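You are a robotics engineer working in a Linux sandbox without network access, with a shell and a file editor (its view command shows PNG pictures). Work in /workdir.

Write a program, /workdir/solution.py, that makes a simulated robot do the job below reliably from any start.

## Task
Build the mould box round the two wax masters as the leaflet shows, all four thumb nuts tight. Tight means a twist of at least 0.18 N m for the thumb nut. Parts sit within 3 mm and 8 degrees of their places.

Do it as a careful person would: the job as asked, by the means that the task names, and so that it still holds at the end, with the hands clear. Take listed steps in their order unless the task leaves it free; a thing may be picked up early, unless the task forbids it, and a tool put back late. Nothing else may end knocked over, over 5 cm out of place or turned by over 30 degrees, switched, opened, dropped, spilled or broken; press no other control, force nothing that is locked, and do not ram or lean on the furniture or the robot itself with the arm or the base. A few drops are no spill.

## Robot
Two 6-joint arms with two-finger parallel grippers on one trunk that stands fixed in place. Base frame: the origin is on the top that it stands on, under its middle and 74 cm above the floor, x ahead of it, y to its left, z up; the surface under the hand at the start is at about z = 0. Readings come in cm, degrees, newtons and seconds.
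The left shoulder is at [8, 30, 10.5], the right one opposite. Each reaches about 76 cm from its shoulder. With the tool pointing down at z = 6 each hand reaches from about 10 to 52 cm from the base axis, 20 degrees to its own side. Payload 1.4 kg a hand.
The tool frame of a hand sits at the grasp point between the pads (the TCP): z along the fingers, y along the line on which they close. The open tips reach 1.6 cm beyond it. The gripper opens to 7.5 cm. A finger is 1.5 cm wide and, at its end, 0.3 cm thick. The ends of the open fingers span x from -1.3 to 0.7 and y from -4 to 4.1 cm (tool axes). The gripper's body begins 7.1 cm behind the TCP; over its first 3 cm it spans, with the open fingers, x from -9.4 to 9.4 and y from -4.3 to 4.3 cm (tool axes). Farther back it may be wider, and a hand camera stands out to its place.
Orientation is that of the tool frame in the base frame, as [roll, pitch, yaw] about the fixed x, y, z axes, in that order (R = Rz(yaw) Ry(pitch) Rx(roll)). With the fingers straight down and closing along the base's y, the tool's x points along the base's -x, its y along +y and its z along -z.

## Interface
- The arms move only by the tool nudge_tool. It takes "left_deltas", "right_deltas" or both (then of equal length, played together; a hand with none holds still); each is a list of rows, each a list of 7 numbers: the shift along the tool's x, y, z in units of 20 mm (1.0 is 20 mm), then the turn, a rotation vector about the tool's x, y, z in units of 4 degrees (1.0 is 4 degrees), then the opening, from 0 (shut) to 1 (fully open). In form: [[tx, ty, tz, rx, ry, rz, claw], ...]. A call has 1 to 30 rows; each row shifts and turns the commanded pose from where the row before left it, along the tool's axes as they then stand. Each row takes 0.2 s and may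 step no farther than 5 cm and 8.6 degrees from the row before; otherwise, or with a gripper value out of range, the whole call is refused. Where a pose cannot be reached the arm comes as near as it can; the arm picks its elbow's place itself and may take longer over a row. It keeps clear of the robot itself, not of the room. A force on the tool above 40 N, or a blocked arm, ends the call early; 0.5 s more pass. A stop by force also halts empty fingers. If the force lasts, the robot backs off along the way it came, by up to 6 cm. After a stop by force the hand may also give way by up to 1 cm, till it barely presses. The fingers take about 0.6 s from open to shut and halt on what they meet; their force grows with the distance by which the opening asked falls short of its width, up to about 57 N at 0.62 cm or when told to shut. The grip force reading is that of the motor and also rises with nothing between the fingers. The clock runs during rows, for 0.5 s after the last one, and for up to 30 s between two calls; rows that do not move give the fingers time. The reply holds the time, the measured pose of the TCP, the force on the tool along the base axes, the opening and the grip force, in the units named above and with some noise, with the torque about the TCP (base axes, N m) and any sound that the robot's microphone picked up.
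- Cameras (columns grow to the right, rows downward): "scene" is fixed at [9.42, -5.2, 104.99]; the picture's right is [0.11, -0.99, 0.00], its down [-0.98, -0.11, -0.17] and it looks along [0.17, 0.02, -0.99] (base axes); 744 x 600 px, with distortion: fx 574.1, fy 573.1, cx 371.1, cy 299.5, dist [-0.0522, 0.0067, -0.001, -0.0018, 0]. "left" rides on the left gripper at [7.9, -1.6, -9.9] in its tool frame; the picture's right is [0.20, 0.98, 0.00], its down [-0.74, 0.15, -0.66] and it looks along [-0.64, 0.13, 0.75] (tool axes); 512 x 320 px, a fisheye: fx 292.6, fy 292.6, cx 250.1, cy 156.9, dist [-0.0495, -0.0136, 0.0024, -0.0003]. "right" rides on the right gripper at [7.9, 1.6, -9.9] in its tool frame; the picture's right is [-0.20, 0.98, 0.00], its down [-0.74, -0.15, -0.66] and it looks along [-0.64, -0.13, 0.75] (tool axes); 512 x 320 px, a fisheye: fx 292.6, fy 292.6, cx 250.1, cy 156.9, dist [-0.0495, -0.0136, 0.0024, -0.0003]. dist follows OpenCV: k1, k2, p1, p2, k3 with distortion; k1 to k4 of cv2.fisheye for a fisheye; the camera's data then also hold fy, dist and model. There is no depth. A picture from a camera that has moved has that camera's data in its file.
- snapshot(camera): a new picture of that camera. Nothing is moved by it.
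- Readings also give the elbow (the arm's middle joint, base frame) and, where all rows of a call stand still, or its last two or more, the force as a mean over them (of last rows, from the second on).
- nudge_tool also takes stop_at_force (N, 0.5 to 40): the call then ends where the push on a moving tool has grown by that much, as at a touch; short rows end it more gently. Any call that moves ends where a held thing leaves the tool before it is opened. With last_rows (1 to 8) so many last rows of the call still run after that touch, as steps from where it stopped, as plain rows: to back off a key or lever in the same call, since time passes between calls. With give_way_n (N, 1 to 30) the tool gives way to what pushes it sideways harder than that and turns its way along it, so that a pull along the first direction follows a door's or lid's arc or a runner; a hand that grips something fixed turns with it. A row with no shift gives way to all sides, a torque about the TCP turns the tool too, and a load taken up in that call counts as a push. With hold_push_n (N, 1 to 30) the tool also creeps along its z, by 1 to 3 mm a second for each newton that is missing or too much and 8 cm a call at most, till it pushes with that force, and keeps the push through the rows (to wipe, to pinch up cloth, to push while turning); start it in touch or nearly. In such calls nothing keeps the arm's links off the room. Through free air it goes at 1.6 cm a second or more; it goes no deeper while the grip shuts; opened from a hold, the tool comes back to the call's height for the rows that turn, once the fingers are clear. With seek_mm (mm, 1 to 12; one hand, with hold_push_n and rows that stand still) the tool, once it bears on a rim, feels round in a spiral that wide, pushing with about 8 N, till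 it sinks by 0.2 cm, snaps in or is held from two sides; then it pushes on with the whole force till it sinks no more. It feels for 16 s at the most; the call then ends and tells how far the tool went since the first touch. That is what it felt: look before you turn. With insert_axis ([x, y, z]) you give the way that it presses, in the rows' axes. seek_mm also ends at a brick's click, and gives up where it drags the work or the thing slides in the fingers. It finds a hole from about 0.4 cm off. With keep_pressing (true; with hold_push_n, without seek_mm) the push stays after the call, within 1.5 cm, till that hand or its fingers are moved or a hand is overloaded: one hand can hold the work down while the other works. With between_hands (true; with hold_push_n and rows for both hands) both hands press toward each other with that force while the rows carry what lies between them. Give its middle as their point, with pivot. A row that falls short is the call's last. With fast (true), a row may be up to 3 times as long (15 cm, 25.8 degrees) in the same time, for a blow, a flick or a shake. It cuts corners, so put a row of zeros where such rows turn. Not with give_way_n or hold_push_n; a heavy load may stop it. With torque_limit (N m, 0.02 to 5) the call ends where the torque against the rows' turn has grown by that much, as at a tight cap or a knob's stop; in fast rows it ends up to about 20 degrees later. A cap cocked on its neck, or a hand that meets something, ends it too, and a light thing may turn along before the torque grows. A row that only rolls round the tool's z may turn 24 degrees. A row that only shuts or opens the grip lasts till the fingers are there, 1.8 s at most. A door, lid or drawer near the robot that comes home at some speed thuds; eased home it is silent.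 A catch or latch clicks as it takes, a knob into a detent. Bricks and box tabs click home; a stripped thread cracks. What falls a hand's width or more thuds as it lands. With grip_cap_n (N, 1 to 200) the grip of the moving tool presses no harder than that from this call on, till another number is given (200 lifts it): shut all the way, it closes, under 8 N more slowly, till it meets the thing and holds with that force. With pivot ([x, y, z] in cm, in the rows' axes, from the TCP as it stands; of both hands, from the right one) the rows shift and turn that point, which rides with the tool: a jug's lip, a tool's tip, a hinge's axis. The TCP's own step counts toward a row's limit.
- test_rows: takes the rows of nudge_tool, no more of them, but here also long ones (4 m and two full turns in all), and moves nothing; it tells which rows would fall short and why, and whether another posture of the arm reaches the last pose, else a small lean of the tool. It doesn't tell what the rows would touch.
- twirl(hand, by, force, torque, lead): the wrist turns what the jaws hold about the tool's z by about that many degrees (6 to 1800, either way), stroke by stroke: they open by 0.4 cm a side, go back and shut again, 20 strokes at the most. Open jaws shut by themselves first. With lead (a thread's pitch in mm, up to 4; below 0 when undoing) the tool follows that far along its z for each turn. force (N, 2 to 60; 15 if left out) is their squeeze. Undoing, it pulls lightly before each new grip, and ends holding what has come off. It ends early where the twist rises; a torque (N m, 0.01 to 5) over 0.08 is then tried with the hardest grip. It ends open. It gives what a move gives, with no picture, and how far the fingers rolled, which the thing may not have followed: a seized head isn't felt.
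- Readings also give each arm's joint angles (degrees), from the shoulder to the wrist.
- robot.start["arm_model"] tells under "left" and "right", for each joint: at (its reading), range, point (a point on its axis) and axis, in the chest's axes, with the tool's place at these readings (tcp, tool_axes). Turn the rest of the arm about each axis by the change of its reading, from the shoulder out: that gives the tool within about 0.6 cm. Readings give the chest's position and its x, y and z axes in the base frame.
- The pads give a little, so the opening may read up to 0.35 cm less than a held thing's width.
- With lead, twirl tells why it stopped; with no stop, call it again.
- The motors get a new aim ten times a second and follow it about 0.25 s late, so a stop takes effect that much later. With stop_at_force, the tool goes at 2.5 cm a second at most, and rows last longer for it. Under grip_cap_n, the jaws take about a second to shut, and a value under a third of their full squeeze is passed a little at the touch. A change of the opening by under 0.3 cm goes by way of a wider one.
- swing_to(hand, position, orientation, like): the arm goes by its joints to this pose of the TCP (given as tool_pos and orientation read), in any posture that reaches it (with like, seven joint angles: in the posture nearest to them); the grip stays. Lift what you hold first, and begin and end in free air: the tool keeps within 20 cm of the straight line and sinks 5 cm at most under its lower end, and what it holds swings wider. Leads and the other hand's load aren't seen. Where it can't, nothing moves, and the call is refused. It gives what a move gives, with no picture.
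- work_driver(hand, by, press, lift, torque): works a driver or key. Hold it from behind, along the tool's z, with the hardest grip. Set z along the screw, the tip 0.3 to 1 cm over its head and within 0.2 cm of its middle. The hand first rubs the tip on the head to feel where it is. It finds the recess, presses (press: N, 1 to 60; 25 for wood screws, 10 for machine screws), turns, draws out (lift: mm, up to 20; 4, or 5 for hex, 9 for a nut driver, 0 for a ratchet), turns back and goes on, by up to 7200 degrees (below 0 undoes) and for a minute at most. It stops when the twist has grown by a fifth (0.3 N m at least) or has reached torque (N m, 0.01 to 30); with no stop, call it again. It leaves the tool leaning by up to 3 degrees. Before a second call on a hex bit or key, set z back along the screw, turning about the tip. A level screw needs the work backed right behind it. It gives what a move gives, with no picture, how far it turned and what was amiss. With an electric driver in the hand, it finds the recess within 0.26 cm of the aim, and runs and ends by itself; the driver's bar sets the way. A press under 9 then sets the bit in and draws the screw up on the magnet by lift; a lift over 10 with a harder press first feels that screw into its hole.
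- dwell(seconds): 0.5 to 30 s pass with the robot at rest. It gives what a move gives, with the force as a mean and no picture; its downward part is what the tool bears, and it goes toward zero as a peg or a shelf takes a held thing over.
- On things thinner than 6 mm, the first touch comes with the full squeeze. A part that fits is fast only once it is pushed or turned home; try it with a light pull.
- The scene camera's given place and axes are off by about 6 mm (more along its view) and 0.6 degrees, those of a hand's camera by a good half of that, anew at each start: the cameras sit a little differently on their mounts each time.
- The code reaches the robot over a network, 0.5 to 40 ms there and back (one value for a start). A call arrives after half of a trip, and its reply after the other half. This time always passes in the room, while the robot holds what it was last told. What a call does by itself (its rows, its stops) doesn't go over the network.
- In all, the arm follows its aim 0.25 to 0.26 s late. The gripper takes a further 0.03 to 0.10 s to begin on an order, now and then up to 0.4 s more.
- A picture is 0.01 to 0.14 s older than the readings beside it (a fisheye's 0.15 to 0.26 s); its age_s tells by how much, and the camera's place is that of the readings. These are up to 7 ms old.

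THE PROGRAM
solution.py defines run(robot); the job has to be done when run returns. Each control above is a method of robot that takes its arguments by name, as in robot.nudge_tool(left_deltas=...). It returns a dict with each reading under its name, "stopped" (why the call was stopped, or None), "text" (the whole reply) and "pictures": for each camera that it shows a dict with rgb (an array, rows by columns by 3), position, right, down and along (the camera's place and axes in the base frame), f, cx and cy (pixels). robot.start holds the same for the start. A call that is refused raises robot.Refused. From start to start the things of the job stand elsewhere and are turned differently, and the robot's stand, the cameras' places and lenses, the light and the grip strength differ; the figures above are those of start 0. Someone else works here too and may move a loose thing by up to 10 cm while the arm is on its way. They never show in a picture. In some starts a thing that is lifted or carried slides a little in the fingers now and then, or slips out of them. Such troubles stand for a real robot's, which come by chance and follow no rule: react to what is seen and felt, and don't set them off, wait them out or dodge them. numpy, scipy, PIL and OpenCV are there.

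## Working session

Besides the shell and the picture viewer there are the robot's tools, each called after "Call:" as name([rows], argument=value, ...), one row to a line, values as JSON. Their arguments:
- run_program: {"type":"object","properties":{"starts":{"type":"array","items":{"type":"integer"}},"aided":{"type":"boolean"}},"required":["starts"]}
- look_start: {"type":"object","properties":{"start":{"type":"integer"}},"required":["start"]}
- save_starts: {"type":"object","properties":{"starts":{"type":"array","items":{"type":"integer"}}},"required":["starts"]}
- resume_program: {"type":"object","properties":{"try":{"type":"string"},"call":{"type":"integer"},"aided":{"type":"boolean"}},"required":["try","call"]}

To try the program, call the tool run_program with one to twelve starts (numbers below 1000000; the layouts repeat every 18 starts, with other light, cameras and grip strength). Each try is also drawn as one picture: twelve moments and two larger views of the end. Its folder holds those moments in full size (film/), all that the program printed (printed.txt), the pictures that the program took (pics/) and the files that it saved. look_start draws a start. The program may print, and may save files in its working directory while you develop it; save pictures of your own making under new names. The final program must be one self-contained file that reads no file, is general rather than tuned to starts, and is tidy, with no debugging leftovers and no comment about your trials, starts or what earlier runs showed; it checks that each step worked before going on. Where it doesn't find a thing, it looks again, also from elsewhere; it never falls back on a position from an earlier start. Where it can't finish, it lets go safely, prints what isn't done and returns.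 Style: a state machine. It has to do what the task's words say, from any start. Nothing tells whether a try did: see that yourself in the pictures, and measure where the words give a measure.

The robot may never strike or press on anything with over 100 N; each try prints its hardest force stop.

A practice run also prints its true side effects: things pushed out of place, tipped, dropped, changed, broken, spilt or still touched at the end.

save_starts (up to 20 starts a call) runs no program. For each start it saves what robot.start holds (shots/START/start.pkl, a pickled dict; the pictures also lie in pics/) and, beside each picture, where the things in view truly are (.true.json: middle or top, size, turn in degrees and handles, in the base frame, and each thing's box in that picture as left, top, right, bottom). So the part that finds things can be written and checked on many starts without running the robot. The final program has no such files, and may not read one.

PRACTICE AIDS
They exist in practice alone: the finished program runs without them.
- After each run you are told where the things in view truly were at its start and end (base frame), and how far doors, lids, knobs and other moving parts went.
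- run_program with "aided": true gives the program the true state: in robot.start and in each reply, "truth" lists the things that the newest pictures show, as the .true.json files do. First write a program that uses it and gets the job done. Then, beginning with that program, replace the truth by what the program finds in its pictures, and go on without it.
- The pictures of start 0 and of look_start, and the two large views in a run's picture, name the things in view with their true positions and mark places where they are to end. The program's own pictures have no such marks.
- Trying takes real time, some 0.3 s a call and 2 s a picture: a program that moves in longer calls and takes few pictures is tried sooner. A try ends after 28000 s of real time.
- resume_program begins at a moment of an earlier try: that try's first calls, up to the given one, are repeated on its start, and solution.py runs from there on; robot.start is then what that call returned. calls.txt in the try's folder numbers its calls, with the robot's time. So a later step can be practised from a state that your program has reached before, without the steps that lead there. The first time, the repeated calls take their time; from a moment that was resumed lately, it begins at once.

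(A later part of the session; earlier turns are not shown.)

```bash
cd /workdir; ls; ls dev dev/src runs; wc -l dev/src/*.py dev/*.py; cat solution.py
```

```text
dev
pics
runs
shots
solution.py
start0
v
dev:
__pycache__
a1.py
a2.py
a3.py
a4.py
a5.py
a6.py
a7.py
a8.py
a9.py
b1.py
b2.py
b3.py
b4.py
b5.py
b6.py
b7.py
b8.py
cal.pkl
common.py
exp.py
k0.py
kin.py
lib.py
p0.py
rec.py
src
vis0.py
xlib.py

dev/src:
p1_geometry.py
p2_view.py
p3_models.py
p4_arm.py
p5_plan.py

runs:
002_start1
003_start0
004_start0
005_start5
006_start10
006_start16
006_start4
007_start0
008_start0
009_start0
010_start0
011_start0
012_start0
013_start0
014_start0
015_start0
  163 dev/src/p1_geometry.py
  228 dev/src/p2_view.py
  157 dev/src/p3_models.py
  224 dev/src/p4_arm.py
  141 dev/src/p5_plan.py
   12 dev/a1.py
   47 dev/a2.py
   14 dev/a3.py
   15 dev/a4.py
   43 dev/a5.py
   21 dev/a6.py
   46 dev/a7.py
   48 dev/a8.py
   16 dev/a9.py
   36 dev/b1.py
   11 dev/b2.py
   10 dev/b3.py
   11 dev/b4.py
   13 dev/b5.py
    8 dev/b6.py
   13 dev/b7.py
   42 dev/b8.py
   15 dev/common.py
  118 dev/exp.py
   18 dev/k0.py
   61 dev/kin.py
   33 dev/lib.py
   19 dev/p0.py
   17 dev/rec.py
   99 dev/vis0.py
   37 dev/xlib.py
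 1736 total
import sys; sys.path.insert(0,'/workdir/dev')
from exp import *
def run(robot):
    j=resume(robot,'014',173); L,R=j.arms['left'],j.arms['right']
    try:
        g=lambda K:[t for t in j.things if t.kind is K and t not in j.placed]
        for y in (6,-6): j.bring(R,g(SHORT_WALL)[-1],upright(0,y,1.6),5.2)
        for x in (4,-4): j.bring(R,g(LONG_WALL)[-1],upright(x,0,1.6,np.pi/2),5.2)
        j.save()
        j.bring(R,g(FRAME)[0],upright(0,0,6.1,np.pi/2),2.8)
        j.park(R); j.save()
    finally: j.robot.dump(x=j.calibration.x)
```

```bash
cd /workdir/dev; cat src/p1_geometry.py src/p2_view.py
```

```text
from dataclasses import dataclass, field

import cv2
import numpy as np
from scipy.spatial.transform import Rotation

rad, deg, norm = np.radians, np.degrees, np.linalg.norm
X, Y, Z = np.eye(3)


# ======================================================================================
# Poses (4 x 4 matrices, cm)
# ======================================================================================

def rx(a):
    c, s = np.cos(a), np.sin(a)
    return np.array([[1, 0, 0], [0, c, -s], [0, s, c]])


def ry(a):
    c, s = np.cos(a), np.sin(a)
    return np.array([[c, 0, s], [0, 1, 0], [-s, 0, c]])


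def rz(a):
    c, s = np.cos(a), np.sin(a)
    return np.array([[c, -s, 0], [s, c, 0], [0, 0, 1]])


def pose(R=None, p=(0, 0, 0)):
    T = np.eye(4)
    if R is not None:
        T[:3, :3] = R
    T[:3, 3] = p
    return T


def upright(x, y, z=0.0, yaw=0.0):
    return pose(rz(yaw), (x, y, z))


def inv(T):
    return pose(T[:3, :3].T, -T[:3, :3].T @ T[:3, 3])


def apply(T, points):
    return np.asarray(points, float) @ T[:3, :3].T + T[:3, 3]


def moved(T, shift):
    return pose(T[:3, :3], T[:3, 3] + shift)


def turn_of(R):
    return cv2.Rodrigues(np.ascontiguousarray(R))[0].ravel()


def turn_by(v):
    return cv2.Rodrigues(np.array(v, float))[0]


def step_by(x):
    """The pose of a shift x[:3] and a rotation vector x[3:]."""
    return pose(turn_by(x[3:]), x[:3])


def step_between(A, B):
    """The step, in A's axes, that leads from A to B."""
    D = inv(A) @ B
    return np.r_[D[:3, 3], turn_of(D[:3, :3])]


def blend(A, B, share):
    return A @ step_by(share * step_between(A, B))


def carry_over(T):
    """Turns a small step of a frame into the same step of the frame that it sees at T."""
    R, p = T[:3, :3], T[:3, 3]
    A = np.zeros((6, 6))
    A[:3, :3] = A[3:, 3:] = R.T
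    A[:3, 3:] = R.T @ np.cross(np.eye(3), p).T
    return A


def spread(shift, turn):
    """The covariance of a pose from standard deviations in cm and degrees."""
    return np.diag(np.r_[np.broadcast_to(shift, 3), rad(np.broadcast_to(turn, 3))] ** 2)


def heading(T):
    return np.arctan2(T[1, 0], T[0, 0])


def lean(T):
    """Degrees by which the z axis is off the vertical."""
    return deg(np.arccos(np.clip(T[2, 2], -1, 1)))


def tool_pose(p, yaw=0.0, tilt=0.0, roll=0.0):
    """Fingers down, the camera looking along yaw, the fingers leaning that way by tilt (degrees)."""
    return pose(rz(rad(yaw)) @ ry(rad(-tilt)) @ np.diag([-1.0, 1, -1]) @ rx(rad(roll)), p)


# ======================================================================================
# Arm kinematics. Joints: azimuth, shoulder, elbow, wrist pitch, wrist side, wrist roll.
# ======================================================================================

SIDES = {"left": 1, "right": -1}
UPPER_ARM, FOREARM, FOREARM_RISE = 26.4, np.hypot(24.5, 6.0), np.arctan2(6.0, 24.5)
FLANGE_TO_TOOL = pose([[0, 0, 1], [0, 1, 0], [-1, 0, 0]], (16.63, 0, -4.4))
JOINT_LOW = rad([-148, -88, -88, -88, -88, -118])
JOINT_HIGH = rad([148, 118, 85, 88, 88, 118])
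JOINT_AXES = (2, 1, 1, 1, 2, 0)


def arm_base(side):
    return np.array([6.0, 30.0 * SIDES[side], 10.5])


def links(side, q):
    """The frames of the six joints, then the tool's."""
    frames = [pose(rz(q[0]), arm_base(side))]
    for link in (pose(ry(q[1]), (2, 0, 0)), pose(ry(q[2]), (0, 0, UPPER_ARM)), pose(ry(q[3]), (24.5, 0, 6)),
                 pose(rz(q[4]), (7.4, 0, 0)), pose(rx(q[5])), FLANGE_TO_TOOL):
        frames.append(frames[-1] @ link)
    return frames


def upper_arm_room(side, q, T):
    """Centimetres left between the upper arm and the camera or the tail of the gripper."""
    turn = rz(q[0])
    points = apply(T, [(8.6, -1.6 * SIDES[side], -10.6), (-8, 0, -7), (0, 0, 0)]) - arm_base(side) - 2 * turn[:, 0]
    axis = turn @ ry(q[1])[:, 2]
    return norm(points - np.outer(np.clip(points @ axis, -5, UPPER_ARM), axis), axis=1).min() - 7.5


def joints_for(side, T):
    """The joint angles for a tool pose, and about how many degrees are left to the nearest limit."""
    flange = T @ inv(FLANGE_TO_TOOL)
    wrist = flange[:3, 3] - arm_base(side)
    azimuth = np.arctan2(wrist[1], wrist[0])
    R = rz(-azimuth) @ flange[:3, :3]
    swing, pitch = np.arcsin(np.clip(R[1, 0], -1, 1)), np.arctan2(-R[2, 0], R[0, 0])
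    rest = (ry(pitch) @ rz(swing)).T @ R
    out = np.hypot(wrist[0], wrist[1]) - 2 - 7.4 * np.cos(pitch)
    up = wrist[2] + 7.4 * np.sin(pitch)
    span = np.hypot(out, up)
    bend = np.arccos(np.clip((UPPER_ARM ** 2 + span ** 2 - FOREARM ** 2) / (2 * UPPER_ARM * span), -1, 1))
    shoulder = np.arctan2(out, up) - bend
    fore = FOREARM_RISE - np.arctan2(up - UPPER_ARM * np.cos(shoulder), out - UPPER_ARM * np.sin(shoulder))
    q = np.array([azimuth, shoulder, fore - shoulder, pitch - fore, swing, np.arctan2(rest[2, 1], rest[1, 1])])
    stretch = UPPER_ARM + FOREARM - 0.2 - span
    return q, min(deg(np.minimum(q - JOINT_LOW, JOINT_HIGH - q).min()), 5 * stretch, 4 * upper_arm_room(side, q, T))


def jacobian(frames):
    """Steps of the tool, in its own axes, per radian of each joint."""
    tool = frames[-1]
    axes = np.array([F[:3, k] for F, k in zip(frames, JOINT_AXES)])
    arms = tool[:3, 3] - np.array([F[:3, 3] for F in frames[:6]])
    return np.vstack([(np.cross(axes, arms) @ tool[:3, :3]).T, (axes @ tool[:3, :3]).T])


# ======================================================================================
# Pictures, and the fitting of edge models to them
# ======================================================================================

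# How lightness, greenness and warmth change across an edge, from the inside out.
ANY, LIGHTER, DARKER, GREENER = (0, 0, 0), (1, 0, 0), (-1, 0, 0), (0, 1, 0)
WARMER, COOLER = (0, 0, 0.5), (0, 0, -0.5)


def sample(image, uv):
    flat = uv.reshape(len(uv), -1, 2).astype(np.float32)
    values = cv2.remap(image, flat[..., 0], flat[..., 1], cv2.INTER_LINEAR, borderMode=cv2.BORDER_REPLICATE)
    return values.reshape(uv.shape[:-1] + image.shape[2:])


class View:
    """A fisheye picture with the camera's pose T."""

    def __init__(self, picture, T):
        self.T = T
        self.focal = np.array([picture["f"], picture.get("fy", picture["f"])])
        self.centre = np.array([picture["cx"], picture["cy"]])
        self.bend = np.array(picture["dist"][:4])
        self.rgb = picture["rgb"]
        r, g, b = np.moveaxis(np.log(cv2.GaussianBlur(self.rgb.astype(np.float32), (0, 0), 0.5) + 10), 2, 0)
        self.colour = np.dstack([(r + g + b) / 3, 2 * g - r - b, r - b])
        self.open = np.zeros(self.rgb.shape[:2], np.uint8)
        self.open[3:-3, 3:-3] = 1

    def widening(self, angle):
        return np.polyval(np.r_[self.bend[::-1], 1], angle * angle)

    def project(self, points, T=np.eye(4)):
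        """The pixels of points that are given in the frame T."""
        c = apply(inv(self.T) @ T, points)
        off = np.hypot(c[..., 0], c[..., 1]) + 1e-9
        angle = np.minimum(np.arctan2(off, c[..., 2]), 1.5)
        return c[..., :2] * (angle * self.widening(angle) / off)[..., None] * self.focal + self.centre

    def rays(self, uv):
        m = (np.asarray(uv, float) - self.centre) / self.focal
        off = norm(m, axis=-1) + 1e-9
        angle = off
        for _ in range(10):
            angle = off / self.widening(angle)
        return np.concatenate([m * (np.sin(angle) / off)[..., None], np.cos(angle)[..., None]], -1) @ self.T[:3, :3].T

    def on_level(self, uv, z):
        """Where the pixels' rays meet the height z."""
        rays = self.rays(uv)
        return self.T[:3, 3] + rays * ((z - self.T[2, 3]) / np.minimum(rays[..., 2:], -1e-3))

    def shows(self, uv):
        u, v = np.moveaxis(np.rint(uv).astype(int), -1, 0)
        return self.open[np.clip(v, 0, self.open.shape[0] - 1), np.clip(u, 0, self.open.shape[1] - 1)] > 0

    def cover(self, corners, T, margin=3):
        """Leaves out the pixels of a convex body."""
        hull = cv2.convexHull(np.rint(self.project(corners, T)).astype(np.int32))
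        cv2.fillConvexPoly(self.open, hull, 0)
        cv2.polylines(self.open, [hull], True, 0, 2 * margin + 1)


def edges_at(points, along, outward, change):
    """Rows of: a point of an edge, the edge's direction, its outer side, and the change of colour."""
    return np.hstack([np.broadcast_to(np.asarray(a, float), np.shape(points)) for a in (points, along, outward, change)])


def line(a, b, outward, change, pitch=0.25):
    a, b = np.array(a, float), np.array(b, float)
    count = max(1, round(norm(b - a) / pitch))
    return edges_at(a + np.outer((np.arange(count) + 0.5) / count, b - a), (b - a) / norm(b - a), outward, change)


def ring(centre, radius, change, count=24):
    angle = (np.arange(count) + 0.5) / count * 2 * np.pi
    out = np.c_[np.cos(angle), np.sin(angle), 0 * angle]
    return edges_at(centre + radius * out, np.cross(Z, out), out, change)


def flanks(x, y, radius, low, high, eye, change, pitch=0.15):
    """The two outlines of an upright cylinder."""
    towards = np.arctan2(eye[1] - y, eye[0] - x)
    half = np.arccos(min(1.0, radius / np.hypot(eye[0] - x, eye[1] - y)))
    outs = [rz(towards + side * half)[:, 0] for side in (-1, 1)]
    return np.vstack([line((x, y, low) + radius * o, (x, y, high) + radius * o, o, change, pitch) for o in outs])


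def turned(edges, T):
    return np.hstack([apply(T, edges[:, :3]), edges[:, 3:6] @ T[:3, :3].T, edges[:, 6:9] @ T[:3, :3].T, edges[:, 9:]])


def facing(edges, eye):
    return np.sum((eye - edges[:, :3]) * edges[:, 6:9], axis=1) > 0


@dataclass
class Box:
    T: np.ndarray
    half: np.ndarray
    round: bool = False

    def distance(self, points):
        points = np.abs(apply(inv(self.T), points))
        if self.round:
            points = np.stack([norm(points[..., :2], axis=-1), 0 * points[..., 1], points[..., 2]], -1)
        beyond = points - self.half
        return norm(np.maximum(beyond, 0), axis=-1) + np.minimum(beyond.max(axis=-1), 0)

    def hides(self, points, eye):
        points, eye = apply(inv(self.T), points), apply(inv(self.T), eye)
        way = np.where(np.abs(eye - points) < 1e-9, 1e-9, eye - points)
        a, b = (0.03 - self.half - points) / way, (self.half - 0.03 - points) / way
        enter, leave = np.minimum(a, b).max(axis=-1), np.maximum(a, b).min(axis=-1)
        return (leave > np.maximum(enter, 0)) & (enter < 1)

    def at(self, T):
        return Box(T @ self.T, self.half, self.round)

    def points(self, pitch=1.0):
        axes = [np.linspace(-h, h, int(2 * h / pitch) + 2) for h in self.half]
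        points = np.stack(np.meshgrid(*axes), -1).reshape(-1, 3)
        if self.round:
            points[:, :2] *= np.minimum(1, self.half[0] / (norm(points[:, :2], axis=1, keepdims=True) + 1e-9))
        return apply(self.T, points)


def block(length, width, low, high, x=0.0, y=0.0):
    return Box(upright(x, y, (low + high) / 2), np.array([length, width, high - low]) / 2)


def drum(diameter, low, high, x=0.0, y=0.0):
    return Box(upright(x, y, (low + high) / 2), np.array([diameter, diameter, high - low]) / 2, True)


def unhidden(points, eye, boxes):
    free = np.ones(len(points), bool)
    for box in boxes:
        free &= ~box.hides(points, eye)
    return free


class Outline:
    """The edges of a model at pose T that the view should show, in pixels."""

    def __init__(self, view, model, T, hiders=()):
        edges = model(apply(inv(T), view.T[:3, 3]))
        self.total = len(edges)
        free = view.shows(view.project(edges[:, :3], T)) & unhidden(apply(T, edges[:, :3]), view.T[:3, 3], hiders)
        edges = edges[free]
        self.view, self.points, self.change = view, edges[:, :3], edges[:, 9:]
        self.uv = view.project(self.points, T)
        along = view.project(self.points + 0.02 * edges[:, 3:6], T) - self.uv
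        self.along = along / (norm(along, axis=1, keepdims=True) + 1e-9)
        across = self.along[:, ::-1] * [-1, 1]
        outward = view.project(self.points + 0.02 * edges[:, 6:9], T) - self.uv
        self.across = across * np.where(np.sum(outward * across, axis=1, keepdims=True) < 0, -1, 1)

    def contrast(self, difference):
        """How strongly colour differences, (edges, places, 3), speak for these edges."""
        return np.where(self.change.any(axis=1)[:, None], np.einsum("epc,ec->ep", difference, self.change),
                        0.7 * norm(difference, axis=2))

    def best_shift(self, reach):
        """The shift in pixels that lays the outline best on the picture, and its mean contrast (0 to 1)."""
        steps = np.arange(-reach, reach + 0.1, 1.5)
        shifts = np.stack(np.meshgrid(steps, steps), -1).reshape(-1, 2)
        places, side = self.uv[:, None] + shifts, 1.5 * self.across[:, None]
        contrast = self.contrast(sample(self.view.colour, places + side) - sample(self.view.colour, places - side))
        score = (np.clip(contrast / 0.15, -0.3, 1) * self.view.shows(places)).mean(axis=0)
        return shifts[score.argmax()], score.max()

    def find(self, reach):
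        """For each edge point the matching pixel across it, and how far it can be trusted."""
        steps = np.arange(-reach - 1.5, reach + 1.6, 0.5)
        places = self.uv[:, None] + steps[:, None] * self.across[:, None]
        profile = sum(sample(self.view.colour, places + k * self.along[:, None]) for k in (-1.2, 0, 1.2)) / 3
        contrast = self.contrast(profile[:, 3:] - profile[:, :-3])
        steps = (steps[3:] + steps[:-3])[1:-1] / 2
        before, here, after = contrast[:, :-2], contrast[:, 1:-1], contrast[:, 2:]
        merit = (here >= after) * (here > before) * np.sqrt(np.clip(here, 0, 0.3)) * np.exp(-(steps / reach) ** 2)
        pick = np.arange(len(merit)), merit.argmax(axis=1)
        a, b, c = before[pick], here[pick], after[pick]
        offset = steps[pick[1]] + 0.5 * np.clip(0.5 * (a - c) / np.minimum(a - 2 * b + c, -1e-9), -0.5, 0.5)
        found = self.uv + offset[:, None] * self.across
        return found, (merit[pick] > 0) * self.view.shows(found) * np.clip((b - 0.025) / 0.06, 0, 1)

    def slopes(self, T):
        """Pixels that each edge moves across itself per step of the model."""
        here = self.view.project(self.points, T)
        g = np.stack([np.sum((self.view.project(self.points + 0.01 * e, T) - here) * self.across, axis=1)
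                      for e in (X, Y, Z)], 1) / 0.01
        return np.hstack([g, np.cross(self.points, g)])


@dataclass
class Fit:
    T: np.ndarray
    information: np.ndarray = field(default_factory=lambda: np.zeros((6, 6)))
    pull: np.ndarray = field(default_factory=lambda: np.zeros(6))
    agreement: float = 0.0
    count: int = 0


def fit_edges(view, model, guess, doubt, search=0, reaches=(4, 2.5, 2), hiders=(), start=None):
    """The pose of an edge model that suits both the picture and a guess with the covariance doubt."""
    prior = np.linalg.inv(doubt)
    T = guess if start is None else start
    fit = Fit(T)
    for reach in ([None] if search else []) + list(reaches):
        outline = Outline(view, model, T, hiders)
        if len(outline.uv) < 8:
            return Fit(T)
        if reach is None:
            found, trust, slack = outline.uv + outline.best_shift(search)[0], np.ones(len(outline.uv)), 50.0
        else:
            (found, trust), slack = outline.find(reach), reach / 3
        for _ in range(4):
            miss = np.sum((found - view.project(outline.points, T)) * outline.across, axis=1)
            weight = trust / (1 + (miss / slack) ** 2)
            J = outline.slopes(T)
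            information, pull = J.T @ (weight[:, None] * J), J.T @ (weight * miss)
            step = np.linalg.solve(information + prior, pull + prior @ step_between(T, guess))
            T = T @ step_by(step)
        fit = Fit(T, information, pull - information @ step, float(np.mean(trust * np.exp(-miss ** 2 / 2))), len(miss))
    return fit
```

```bash
cd /workdir/dev; cat src/p3_models.py src/p4_arm.py
```

```text
# ======================================================================================
# What the things look like. Each model gives the edges seen from an eye in its own frame.
# ======================================================================================

PLATE_TOP, STUD_TOP, PIN_TOP = 1.6, 8.13, 2.25
STUDS = [(x, y) for x in (4.0, -4.0) for y in (6.0, -6.0)]
PINS = [(0.0, 2.6), (0.0, -2.6)]
PLATE_BOXES = [block(14, 18, 0, PLATE_TOP)] + [block(0.8, 0.8, PLATE_TOP, 5.2, x, y) for x, y in STUDS]
PLATE_BOXES += [drum(0.55, 5.2, STUD_TOP, x, y) for x, y in STUDS]
FRAME_BARS = [block(14.4, 2, 0, 0.8, 0, y) for y in (4.2, -4.2)] + [block(2.4, 10.4, 0, 0.8, x, 0) for x in (6, -6)]


def finger_edges(gap):
    def model(eye):
        edges = []
        for side in (-1, 1):
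            def at(x, thick, z):
                return x, side * (gap / 2 + thick), z
            edges += [line(at(0.475, 0.35, 1.18), at(0.475, 0.68, -0.72), side * Y, LIGHTER, 0.15),
                      line(at(0.48, 0.93, -1.48), at(0.49, 1.835, -3.69), side * Y, LIGHTER, 0.17),
                      line(at(0.475, 0.06, 1.616), at(0.475, 0.22, 1.616), Z, LIGHTER, 0.03),
                      line(at(0.2, -0.026, 1.576), at(-0.6, -0.026, 1.461), -side * Y, LIGHTER, 0.15),
                      line(at(-1.2, -0.007, 1.0), at(-3.6, 0.115, -1.74), -side * Y, LIGHTER, 0.25)]
        return np.vstack(edges)
    return model


def finger_hulls(gap):
    """The corners of the convex pieces of both fingers and of the rail above them."""
    sections = [(1.62, -0.8, 0.31), (-0.97, -2.9, 0.73), (-4.6, -7.5, 2.25), (-5.8, -9.0, 2.35)]
    hulls = [[(x, side * (gap / 2 + y), z) for z, back, thick in pair for x in (0.5, back) for y in (0, thick)]
             for side in (-1, 1) for pair in zip(sections, sections[1:])]
    return hulls + [[(x, y, z) for x in (0.6, -9) for y in (-5, 0, 5) for z in (-4.9, -8)]]


def plate_edges(eye):
    edges = []
    for out, along, reach, half in ((X, Y, 7, 9), (-X, Y, 7, 9), (Y, X, 9, 7), (-Y, X, 9, 7)):
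        a, b = reach * out - half * along, reach * out + half * along
        side_seen = eye @ out > reach + 0.1 * eye[2]
        if side_seen:
            edges += [line(a + PLATE_TOP * Z, b + PLATE_TOP * Z, out, DARKER, 0.4), line(a + 0.37 * Z, b + 0.37 * Z, out, (0.5, 0.7, 0), 0.8)]
        elif eye @ out < reach + 0.02 * eye[2]:
            edges.append(line(a + PLATE_TOP * Z, b + PLATE_TOP * Z, out, GREENER, 0.4))
    edges = np.vstack(edges)
    return edges[unhidden(edges[:, :3], eye, PLATE_BOXES[1:])]


def stud_edges(eye, studs=STUDS):
    """The threaded ends of the studs."""
    edges = []
    for x, y in studs:
        top = ring(np.array([x, y, STUD_TOP]), 0.25, ANY, 14)
        edges += [flanks(x, y, 0.25, 7.0, STUD_TOP - 0.1, eye, ANY), top[~facing(top, eye)]]
    return np.vstack(edges)


def shank_edges(eye, studs=STUDS):
    """Where the studs' square shanks meet the plate."""
    edges = np.vstack([turned(line((0.35, -0.3, 0), (0.35, 0.3, 0), X, LIGHTER, 0.15), upright(x, y, PLATE_TOP, k * np.pi / 2))
                       for x, y in studs for k in range(4)])
    return edges[facing(edges, eye)]



def quartered(edges):
    return np.vstack([turned(edges, upright(0, 0, 0, k * np.pi / 2)) for k in range(4)])


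def rim(radius, z, bulge=0.0, rise=0.0, turn=0.0):
    """Points round a body; five petals make them bulge and rise."""
    angle = np.linspace(0, 2 * np.pi, round(radius * 32), endpoint=False)
    petal = np.abs(np.cos(2.5 * (angle - turn))) - 0.64
    out = radius + bulge * petal
    return np.c_[out * np.cos(angle), out * np.sin(angle), z + rise * petal]


def outline_of(rims, eye, change):
    """The parts of a body's rims that make its outline."""
    axes = np.linalg.svd(eye[None])[2]
    seen = [(points - eye) @ axes.T for points in rims]
    flat = [(c[:, 1] + 1j * c[:, 2]) / c[:, 0] for c in seen]
    edges = []
    for points, own in zip(rims, flat):
        free = np.ones(len(own), bool)
        for other in flat:
            if other is not own:
                a, b = own - other.mean(), other - other.mean()
                free &= np.abs(a) > np.interp(np.angle(a), np.angle(b), np.abs(b), period=2 * np.pi)
        along = np.roll(points, -1, axis=0) - np.roll(points, 1, axis=0)
        along /= norm(along, axis=1, keepdims=True)
        edges.append(edges_at(points, along, np.cross(along, Z), change)[free])
    return np.vstack(edges)


def hole(x, y, z, radius, change=DARKER, count=14):
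    edges = ring(np.array([x, y, z]), radius, change, count)
    edges[:, 6:9] *= -1
    return edges


def nut_edges(eye):
    rims = outline_of([rim(1.25, 0.55), rim(1.25, 1.6)], eye, COOLER)
    return np.vstack([rims, flanks(0, 0, 1.25, 0.7, 1.5, eye, COOLER, 0.4), hole(0, 0, 1.6, 0.3)])


def rose_edges(eye):
    return outline_of([rim(1.4, 0), rim(1.89, 1.86, 0.23, 0.81), rim(1.48, 2.37, 0.35, 0.23, 0.5)], eye, (0, 0.5, -0.3))


def daisy_edges(eye):
    return np.vstack([outline_of([rim(1.4, 0), rim(1.94, 1.39)], eye, COOLER), ring(2.08 * Z, 0.58, (0.5, 0.8, -0.3))])


def post_edges(eye):
    grey = (-0.6, 0.8, 0)
    top = [line((1.1, y, 4.5), (1.1, y + 0.6, 4.5), X, grey, 0.15) for y in (-1.04, 0.44)]
    top += [line((0.71, -0.24, 4.5), (0.71, 0.24, 4.5), X, grey, 0.16), line((0.47, -0.4, 4.5), (0.47, 0.4, 4.5), -X, DARKER, 0.2)]
    edges = [quartered(np.vstack(top))]
    for k in range(4):
        T = upright(0, 0, 0, k * np.pi / 2)
        x, y, _ = apply(inv(T), eye)
        if x > 1.1 + 0.25 * abs(y) + 0.15 * abs(eye[2] - 2):
            face = [line((1.1, s * 0.25, 0.3), (1.1, s * 0.25, 3.7), -s * Y, ANY, 0.5) for s in (-1, 1)]
            face += [line((1.1, s * 1.1, 0.3), (1.1, s * 1.1, 4.2), s * Y, ANY, 0.5) for s in (-1, 1) if s * y < 1.1]
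            face += [line((1.1, s, 0), (1.1, s + 0.6, 0), -Z, ANY, 0.2) for s in (-1.0, 0.4)]
            edges.append(turned(np.vstack(face), T))
    return np.vstack(edges)


def wall_edges(length):
    def model(eye):
        x, change = length / 2, (0, 0.3, -0.7)
        face = np.sign(eye[1])
        edges = [line((-x, s * 0.2, 4.4), (x, s * 0.2, 4.4), s * Y, change, 0.3) for s in (-1, 1)]
        for end in (-1, 1):
            if end * eye[0] > x + 0.5:
                edges += [line((end * x, s * 0.2, 1.2), (end * x, s * 0.2, 4.3), s * Y, change, 0.3) for s in (-1, 1)]
                edges.append(line((end * x, -0.15, 4.4), (end * x, 0.15, 4.4), Z, ANY, 0.1))
            else:
                edges.append(line((end * x, -0.15, 4.4), (end * x, 0.15, 4.4), end * X, change, 0.06))
                if abs(eye[1]) > 1:
                    edges.append(line((end * x, face * 0.2, 1.2), (end * x, face * 0.2, 4.3), end * X, change, 0.3))
        return np.vstack(edges)
    return model


def frame_edges(eye):
    edges = [hole(x, y, 0.8, 0.38) for x in (-6, 6) for y in (-4, 4)]
    for out, along, reach, half in ((X, Y, 7.2, 5.2), (Y, X, 5.2, 7.2), (X, Y, -4.8, 3.2), (Y, X, -3.2, 4.8)):
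        for o in (out, -out):
            a, b = reach * o - half * along, reach * o + half * along
            side_seen = eye @ o > reach
            edges.append(line(a + (0 if side_seen else 0.8) * Z, b + (0 if side_seen else 0.8) * Z, o, WARMER, 0.4))
    edges = np.vstack(edges)
    return edges[unhidden(edges[:, :3], eye, FRAME_BARS)]


# ======================================================================================
# The arms: calibration against the plate, and motion in true poses
# ======================================================================================

MASSES = [(1, (0, 0, 13), 1.2), (2, (12, 0, 6), 0.9), (3, (4, 0, 0), 0.45), (4, (3, 0, 0), 0.4), (6, (-1, 0, -8), 0.75)]
FRICTION = rad([0.10, 0.22, 0.14, 0.18, 0.17, 0.17])
FULL_GAP = 7.5


def gravity(frames):
    """The torques of the arm's weight on its joints, N m."""
    torque = np.zeros(6)
    for link, centre, mass in MASSES:
        centre = apply(frames[link], centre)
        for j in range(min(link + 1, 6)):
            axis, arm = frames[j][:3, JOINT_AXES[j]], centre - frames[j][:3, 3]
            torque[j] += 0.0981 * mass * (axis[1] * arm[0] - axis[0] * arm[1])
    return torque


class Calibration:
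    """A Kalman filter for the plate's place and for how far each hand lies from its readings.

    An arm has six groups of six errors: its foot, its joints' zeros, their sag, their backlash,
    its tool, and a rest that holds only near the pose where it was seen."""

    REST = spread(0.04, 0.15)

    def __init__(self):
        means, variances = [], []
        for sign in SIDES.values():
            means += [np.r_[0, 0, 0, rad([0.3 * sign, -0.4, 0])], np.zeros(12),
                      rad([-0.1, -0.02, -0.02, -0.04, -0.04, -0.01]), np.zeros(12)]
            variances += [np.diag(spread(0.35, 0.4)), rad([1.0, 1.0, 1.0, 2.0, 2.2, 2.6]) ** 2,
                          rad([0.01, 0.1, 0.25, 0.6, 0.7, 0.3]) ** 2, np.full(6, rad(0.03) ** 2),
                          np.diag(spread(0.2, 0.3)), np.diag(self.REST)]
        self.x = np.concatenate(means + [np.zeros(3)])
        self.P = np.diag(np.concatenate(variances + [np.zeros(3)]))

    @staticmethod
    def part(side):
        first = 36 * list(SIDES).index(side)
        return slice(first, first + 36)

    @property
    def plate(self):
        return upright(self.x[-3], self.x[-2], 0, self.x[-1])

    def guess_plate(self, T, shift, turn):
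        self.x[-3:] = T[0, 3], T[1, 3], heading(T)
        self.P[-3:], self.P[:, -3:] = 0, 0
        self.doubt_plate(shift, turn)

    def doubt_plate(self, shift, turn):
        self.P[-3:, -3:] += np.diag([shift, shift, rad(turn)]) ** 2

    def forget(self, side, way):
        """Lets the rest fade after the hand has gone a way (cm)."""
        rest, keep = slice(self.part(side).stop - 6, self.part(side).stop), np.exp(-way / 15)
        self.x[rest] *= keep
        self.P[rest] *= keep
        self.P[:, rest] *= keep
        self.P[rest, rest] += (1 - keep ** 2) * self.REST

    def tool(self, side, q, play):
        foot, zero, sag, lash, tool, rest = self.x[self.part(side)].reshape(6, 6)
        base = pose(None, arm_base(side))
        frames = links(side, q + zero + sag * gravity(links(side, q)) + lash * play)
        return base @ step_by(foot) @ inv(base) @ frames[-1] @ step_by(tool + rest)

    def tool_slopes(self, side, q, play):
        frames = links(side, q)
        J, H = jacobian(frames), np.zeros((6, len(self.x)))
        H[:, self.part(side)] = np.hstack([carry_over(moved(frames[-1], -arm_base(side))), J, J * gravity(frames),
                                           J * play, np.eye(6), np.eye(6)])
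        return H

    def plate_seen(self, side, q, play):
        """The plate in the tool's frame, and its steps per error."""
        T = inv(self.tool(side, q, play)) @ self.plate
        H = -carry_over(T) @ self.tool_slopes(side, q, play)
        H[:2, -3:-1], H[5, -1] = self.plate[:2, :2].T, 1
        return T, H

    def plate_doubt(self, side, q, play):
        H = self.plate_seen(side, q, play)[1]
        return H @ self.P @ H.T

    def learn(self, side, q, play, fit):
        """Takes in a fit of the plate, made with the tool where this calibration had it."""
        before, seen = self.x.copy(), inv(self.tool(side, q, play)) @ fit.T
        information = fit.information / 3
        for _ in range(3):
            T, H = self.plate_seen(side, q, play)
            pull = fit.pull / 3 + information @ (step_between(T, seen) + H @ (self.x - before))
            gain = self.P @ H.T @ np.linalg.inv(information @ H @ self.P @ H.T + np.eye(6))
            self.x = before + gain @ pull
        P = self.P - gain @ information @ H @ self.P
        self.P = (P + P.T) / 2


def eased(count):
    """Shares of a way for so many rows, slow at both ends."""
    return (1 - np.cos(np.pi * np.arange(1, count + 1) / count)) / 2


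def straight(A, B, pace=2.0):
    """Poses from A to B along a line, at pace cm a row at most."""
    way = step_between(A, B)
    count = int(np.ceil(1.57 * max(norm(way[:3]) / pace, deg(norm(way[3:])) / 7, 0.1)))
    return [A @ step_by(share * way) for share in eased(count)]


class Arm:
    def __init__(self, robot, side, calibration):
        self.robot, self.side, self.calibration = robot, side, calibration
        self.play, self.way, self.claw = np.zeros(6), np.zeros(6), 1.0
        self.q = joints_for(side, self.pose_in(robot.start))[0]
        self.take(robot.start)
        self.command = self.read
        self.mount = inv(self.read) @ self.camera_in(robot.start["pictures"][side])

    def pose_in(self, reply):
        angles = reply[self.side + "_orientation"]
        return pose(Rotation.from_euler("xyz", angles, degrees=True).as_matrix(), reply[self.side + "_tool_pos"])

    @staticmethod
    def camera_in(picture):
        axes = np.array([picture["right"], picture["down"], picture["along"]]).T
        return pose(Rotation.from_matrix(axes).as_matrix(), picture["position"])

    def take(self, reply, passed=()):
        """Takes over a reply's readings; passed are the joint angles that led there."""
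        self.reply, self.read, self.gap = reply, self.pose_in(reply), reply[self.side + "_finger_gap"]
        q, before = joints_for(self.side, self.read)[0], self.q
        self.calibration.forget(self.side, 30 * np.abs(q - before).max())
        for step in passed:
            before = np.where(np.abs(step - q) > rad(0.7), step, before)
        self.q, self.play = q, np.clip(self.play + (q - before) / rad(0.15), -1, 1)

    def adopt(self, reply):
        """Takes over the readings of a call that left the command wherever the hand got to."""
        self.take(reply)
        self.command, self.way = self.read, np.zeros(6)
        return reply

    @property
    def T(self):
        return self.calibration.tool(self.side, self.q, self.play)

    def joints(self, T, rounds=3):
        """The readings at which the tool is truly at T, and the degrees left to the nearest limit."""
        read = T
        for _ in range(rounds):
            q = joints_for(self.side, read)[0]
            read = links(self.side, q)[-1] @ inv(self.calibration.tool(self.side, q, self.play)) @ T
        return joints_for(self.side, read)

    def send(self, commands, passed=(), **options):
        """Plays commanded poses. Returns why the call was stopped or fell short, or None."""
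        rows = []
        for command in commands:
            step = step_between(self.command, command)
            count = int(max(norm(step[:3]) / 4.5, deg(norm(step[3:])) / 8.2)) + 1
            for left in range(count, 0, -1):
                step = step_between(self.command, command) / left
                rows.append([*(step[:3] / 2).tolist(), *(deg(step[3:]) / 4).tolist(), self.claw])
                self.command = self.command @ step_by(step)
        for first in range(0, len(rows), 30):
            reply = self.robot.nudge_tool(**{self.side + "_deltas": rows[first:first + 30]}, **options)
            stopped = reply["stopped"] or ("out of reach" if "out of reach" in reply["text"] else None)
            if stopped or "hold_push_n" in options:
                self.adopt(reply)
                return stopped
        self.take(reply, passed)
        return None

    def follow(self, path, rest=1, **options):
        """Goes through joint angles, leading each joint by its friction. Returns why it was stopped, or None."""
        commands, before = [], self.q
        for q in path:
            self.way, before = np.clip(self.way + (q - before) / rad(0.2), -1, 1), q
            commands.append(links(self.side, q + FRICTION * self.way)[-1])
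        return self.send(commands + commands[-1:] * rest, path, **options)

    def slide(self, T, pace=2.0, **options):
        """Moves the tool along a line to the true pose T."""
        return self.follow([self.joints(P)[0] for P in straight(self.T, T, pace)], **options)

    def settle(self, T, point=(0, 0, 0), within=0.045, tries=5):
        """Works against the joints' friction till a point of the tool lies as it does at T, above all sideways."""
        for _ in range(tries):
            shift, turn = apply(T, point) - apply(self.T, point), step_between(self.T, T)[3:]
            if norm(shift * [1, 1, 0.3]) < within and deg(norm(turn)) < 0.45:
                return True
            turn = 0.8 * turn
            shift = self.T[:3, :3].T @ (shift * [1.1, 1.1, 0.7]) - np.cross(turn, point)
            self.send([self.command @ step_by(np.r_[shift, turn])] * 2)
        return False

    def set_gap(self, gap, **options):
        self.claw = float(np.clip(gap / FULL_GAP, 0, 1))
        return self.send([self.command] * 2, **options)

    def picture(self):
        return self.robot.snapshot(camera=self.side)["pictures"][self.side]

    def view(self):
        view = View(self.picture(), self.T @ self.mount)
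        for hull in finger_hulls(self.gap):
            view.cover(hull, self.T)
        return view

    def find_mount(self):
        """Finds where the camera sits from the outline of the open fingers."""
        seen = inv(self.mount)
        A = carry_over(seen)
        fit = fit_edges(View(self.picture(), np.eye(4)), finger_edges(self.gap), seen, A @ spread(0.35, 0.3) @ A.T,
                        search=12, reaches=(5, 3, 2, 2))
        if fit.agreement > 0.7:
            self.mount = inv(fit.T)
        return fit.agreement > 0.7
```

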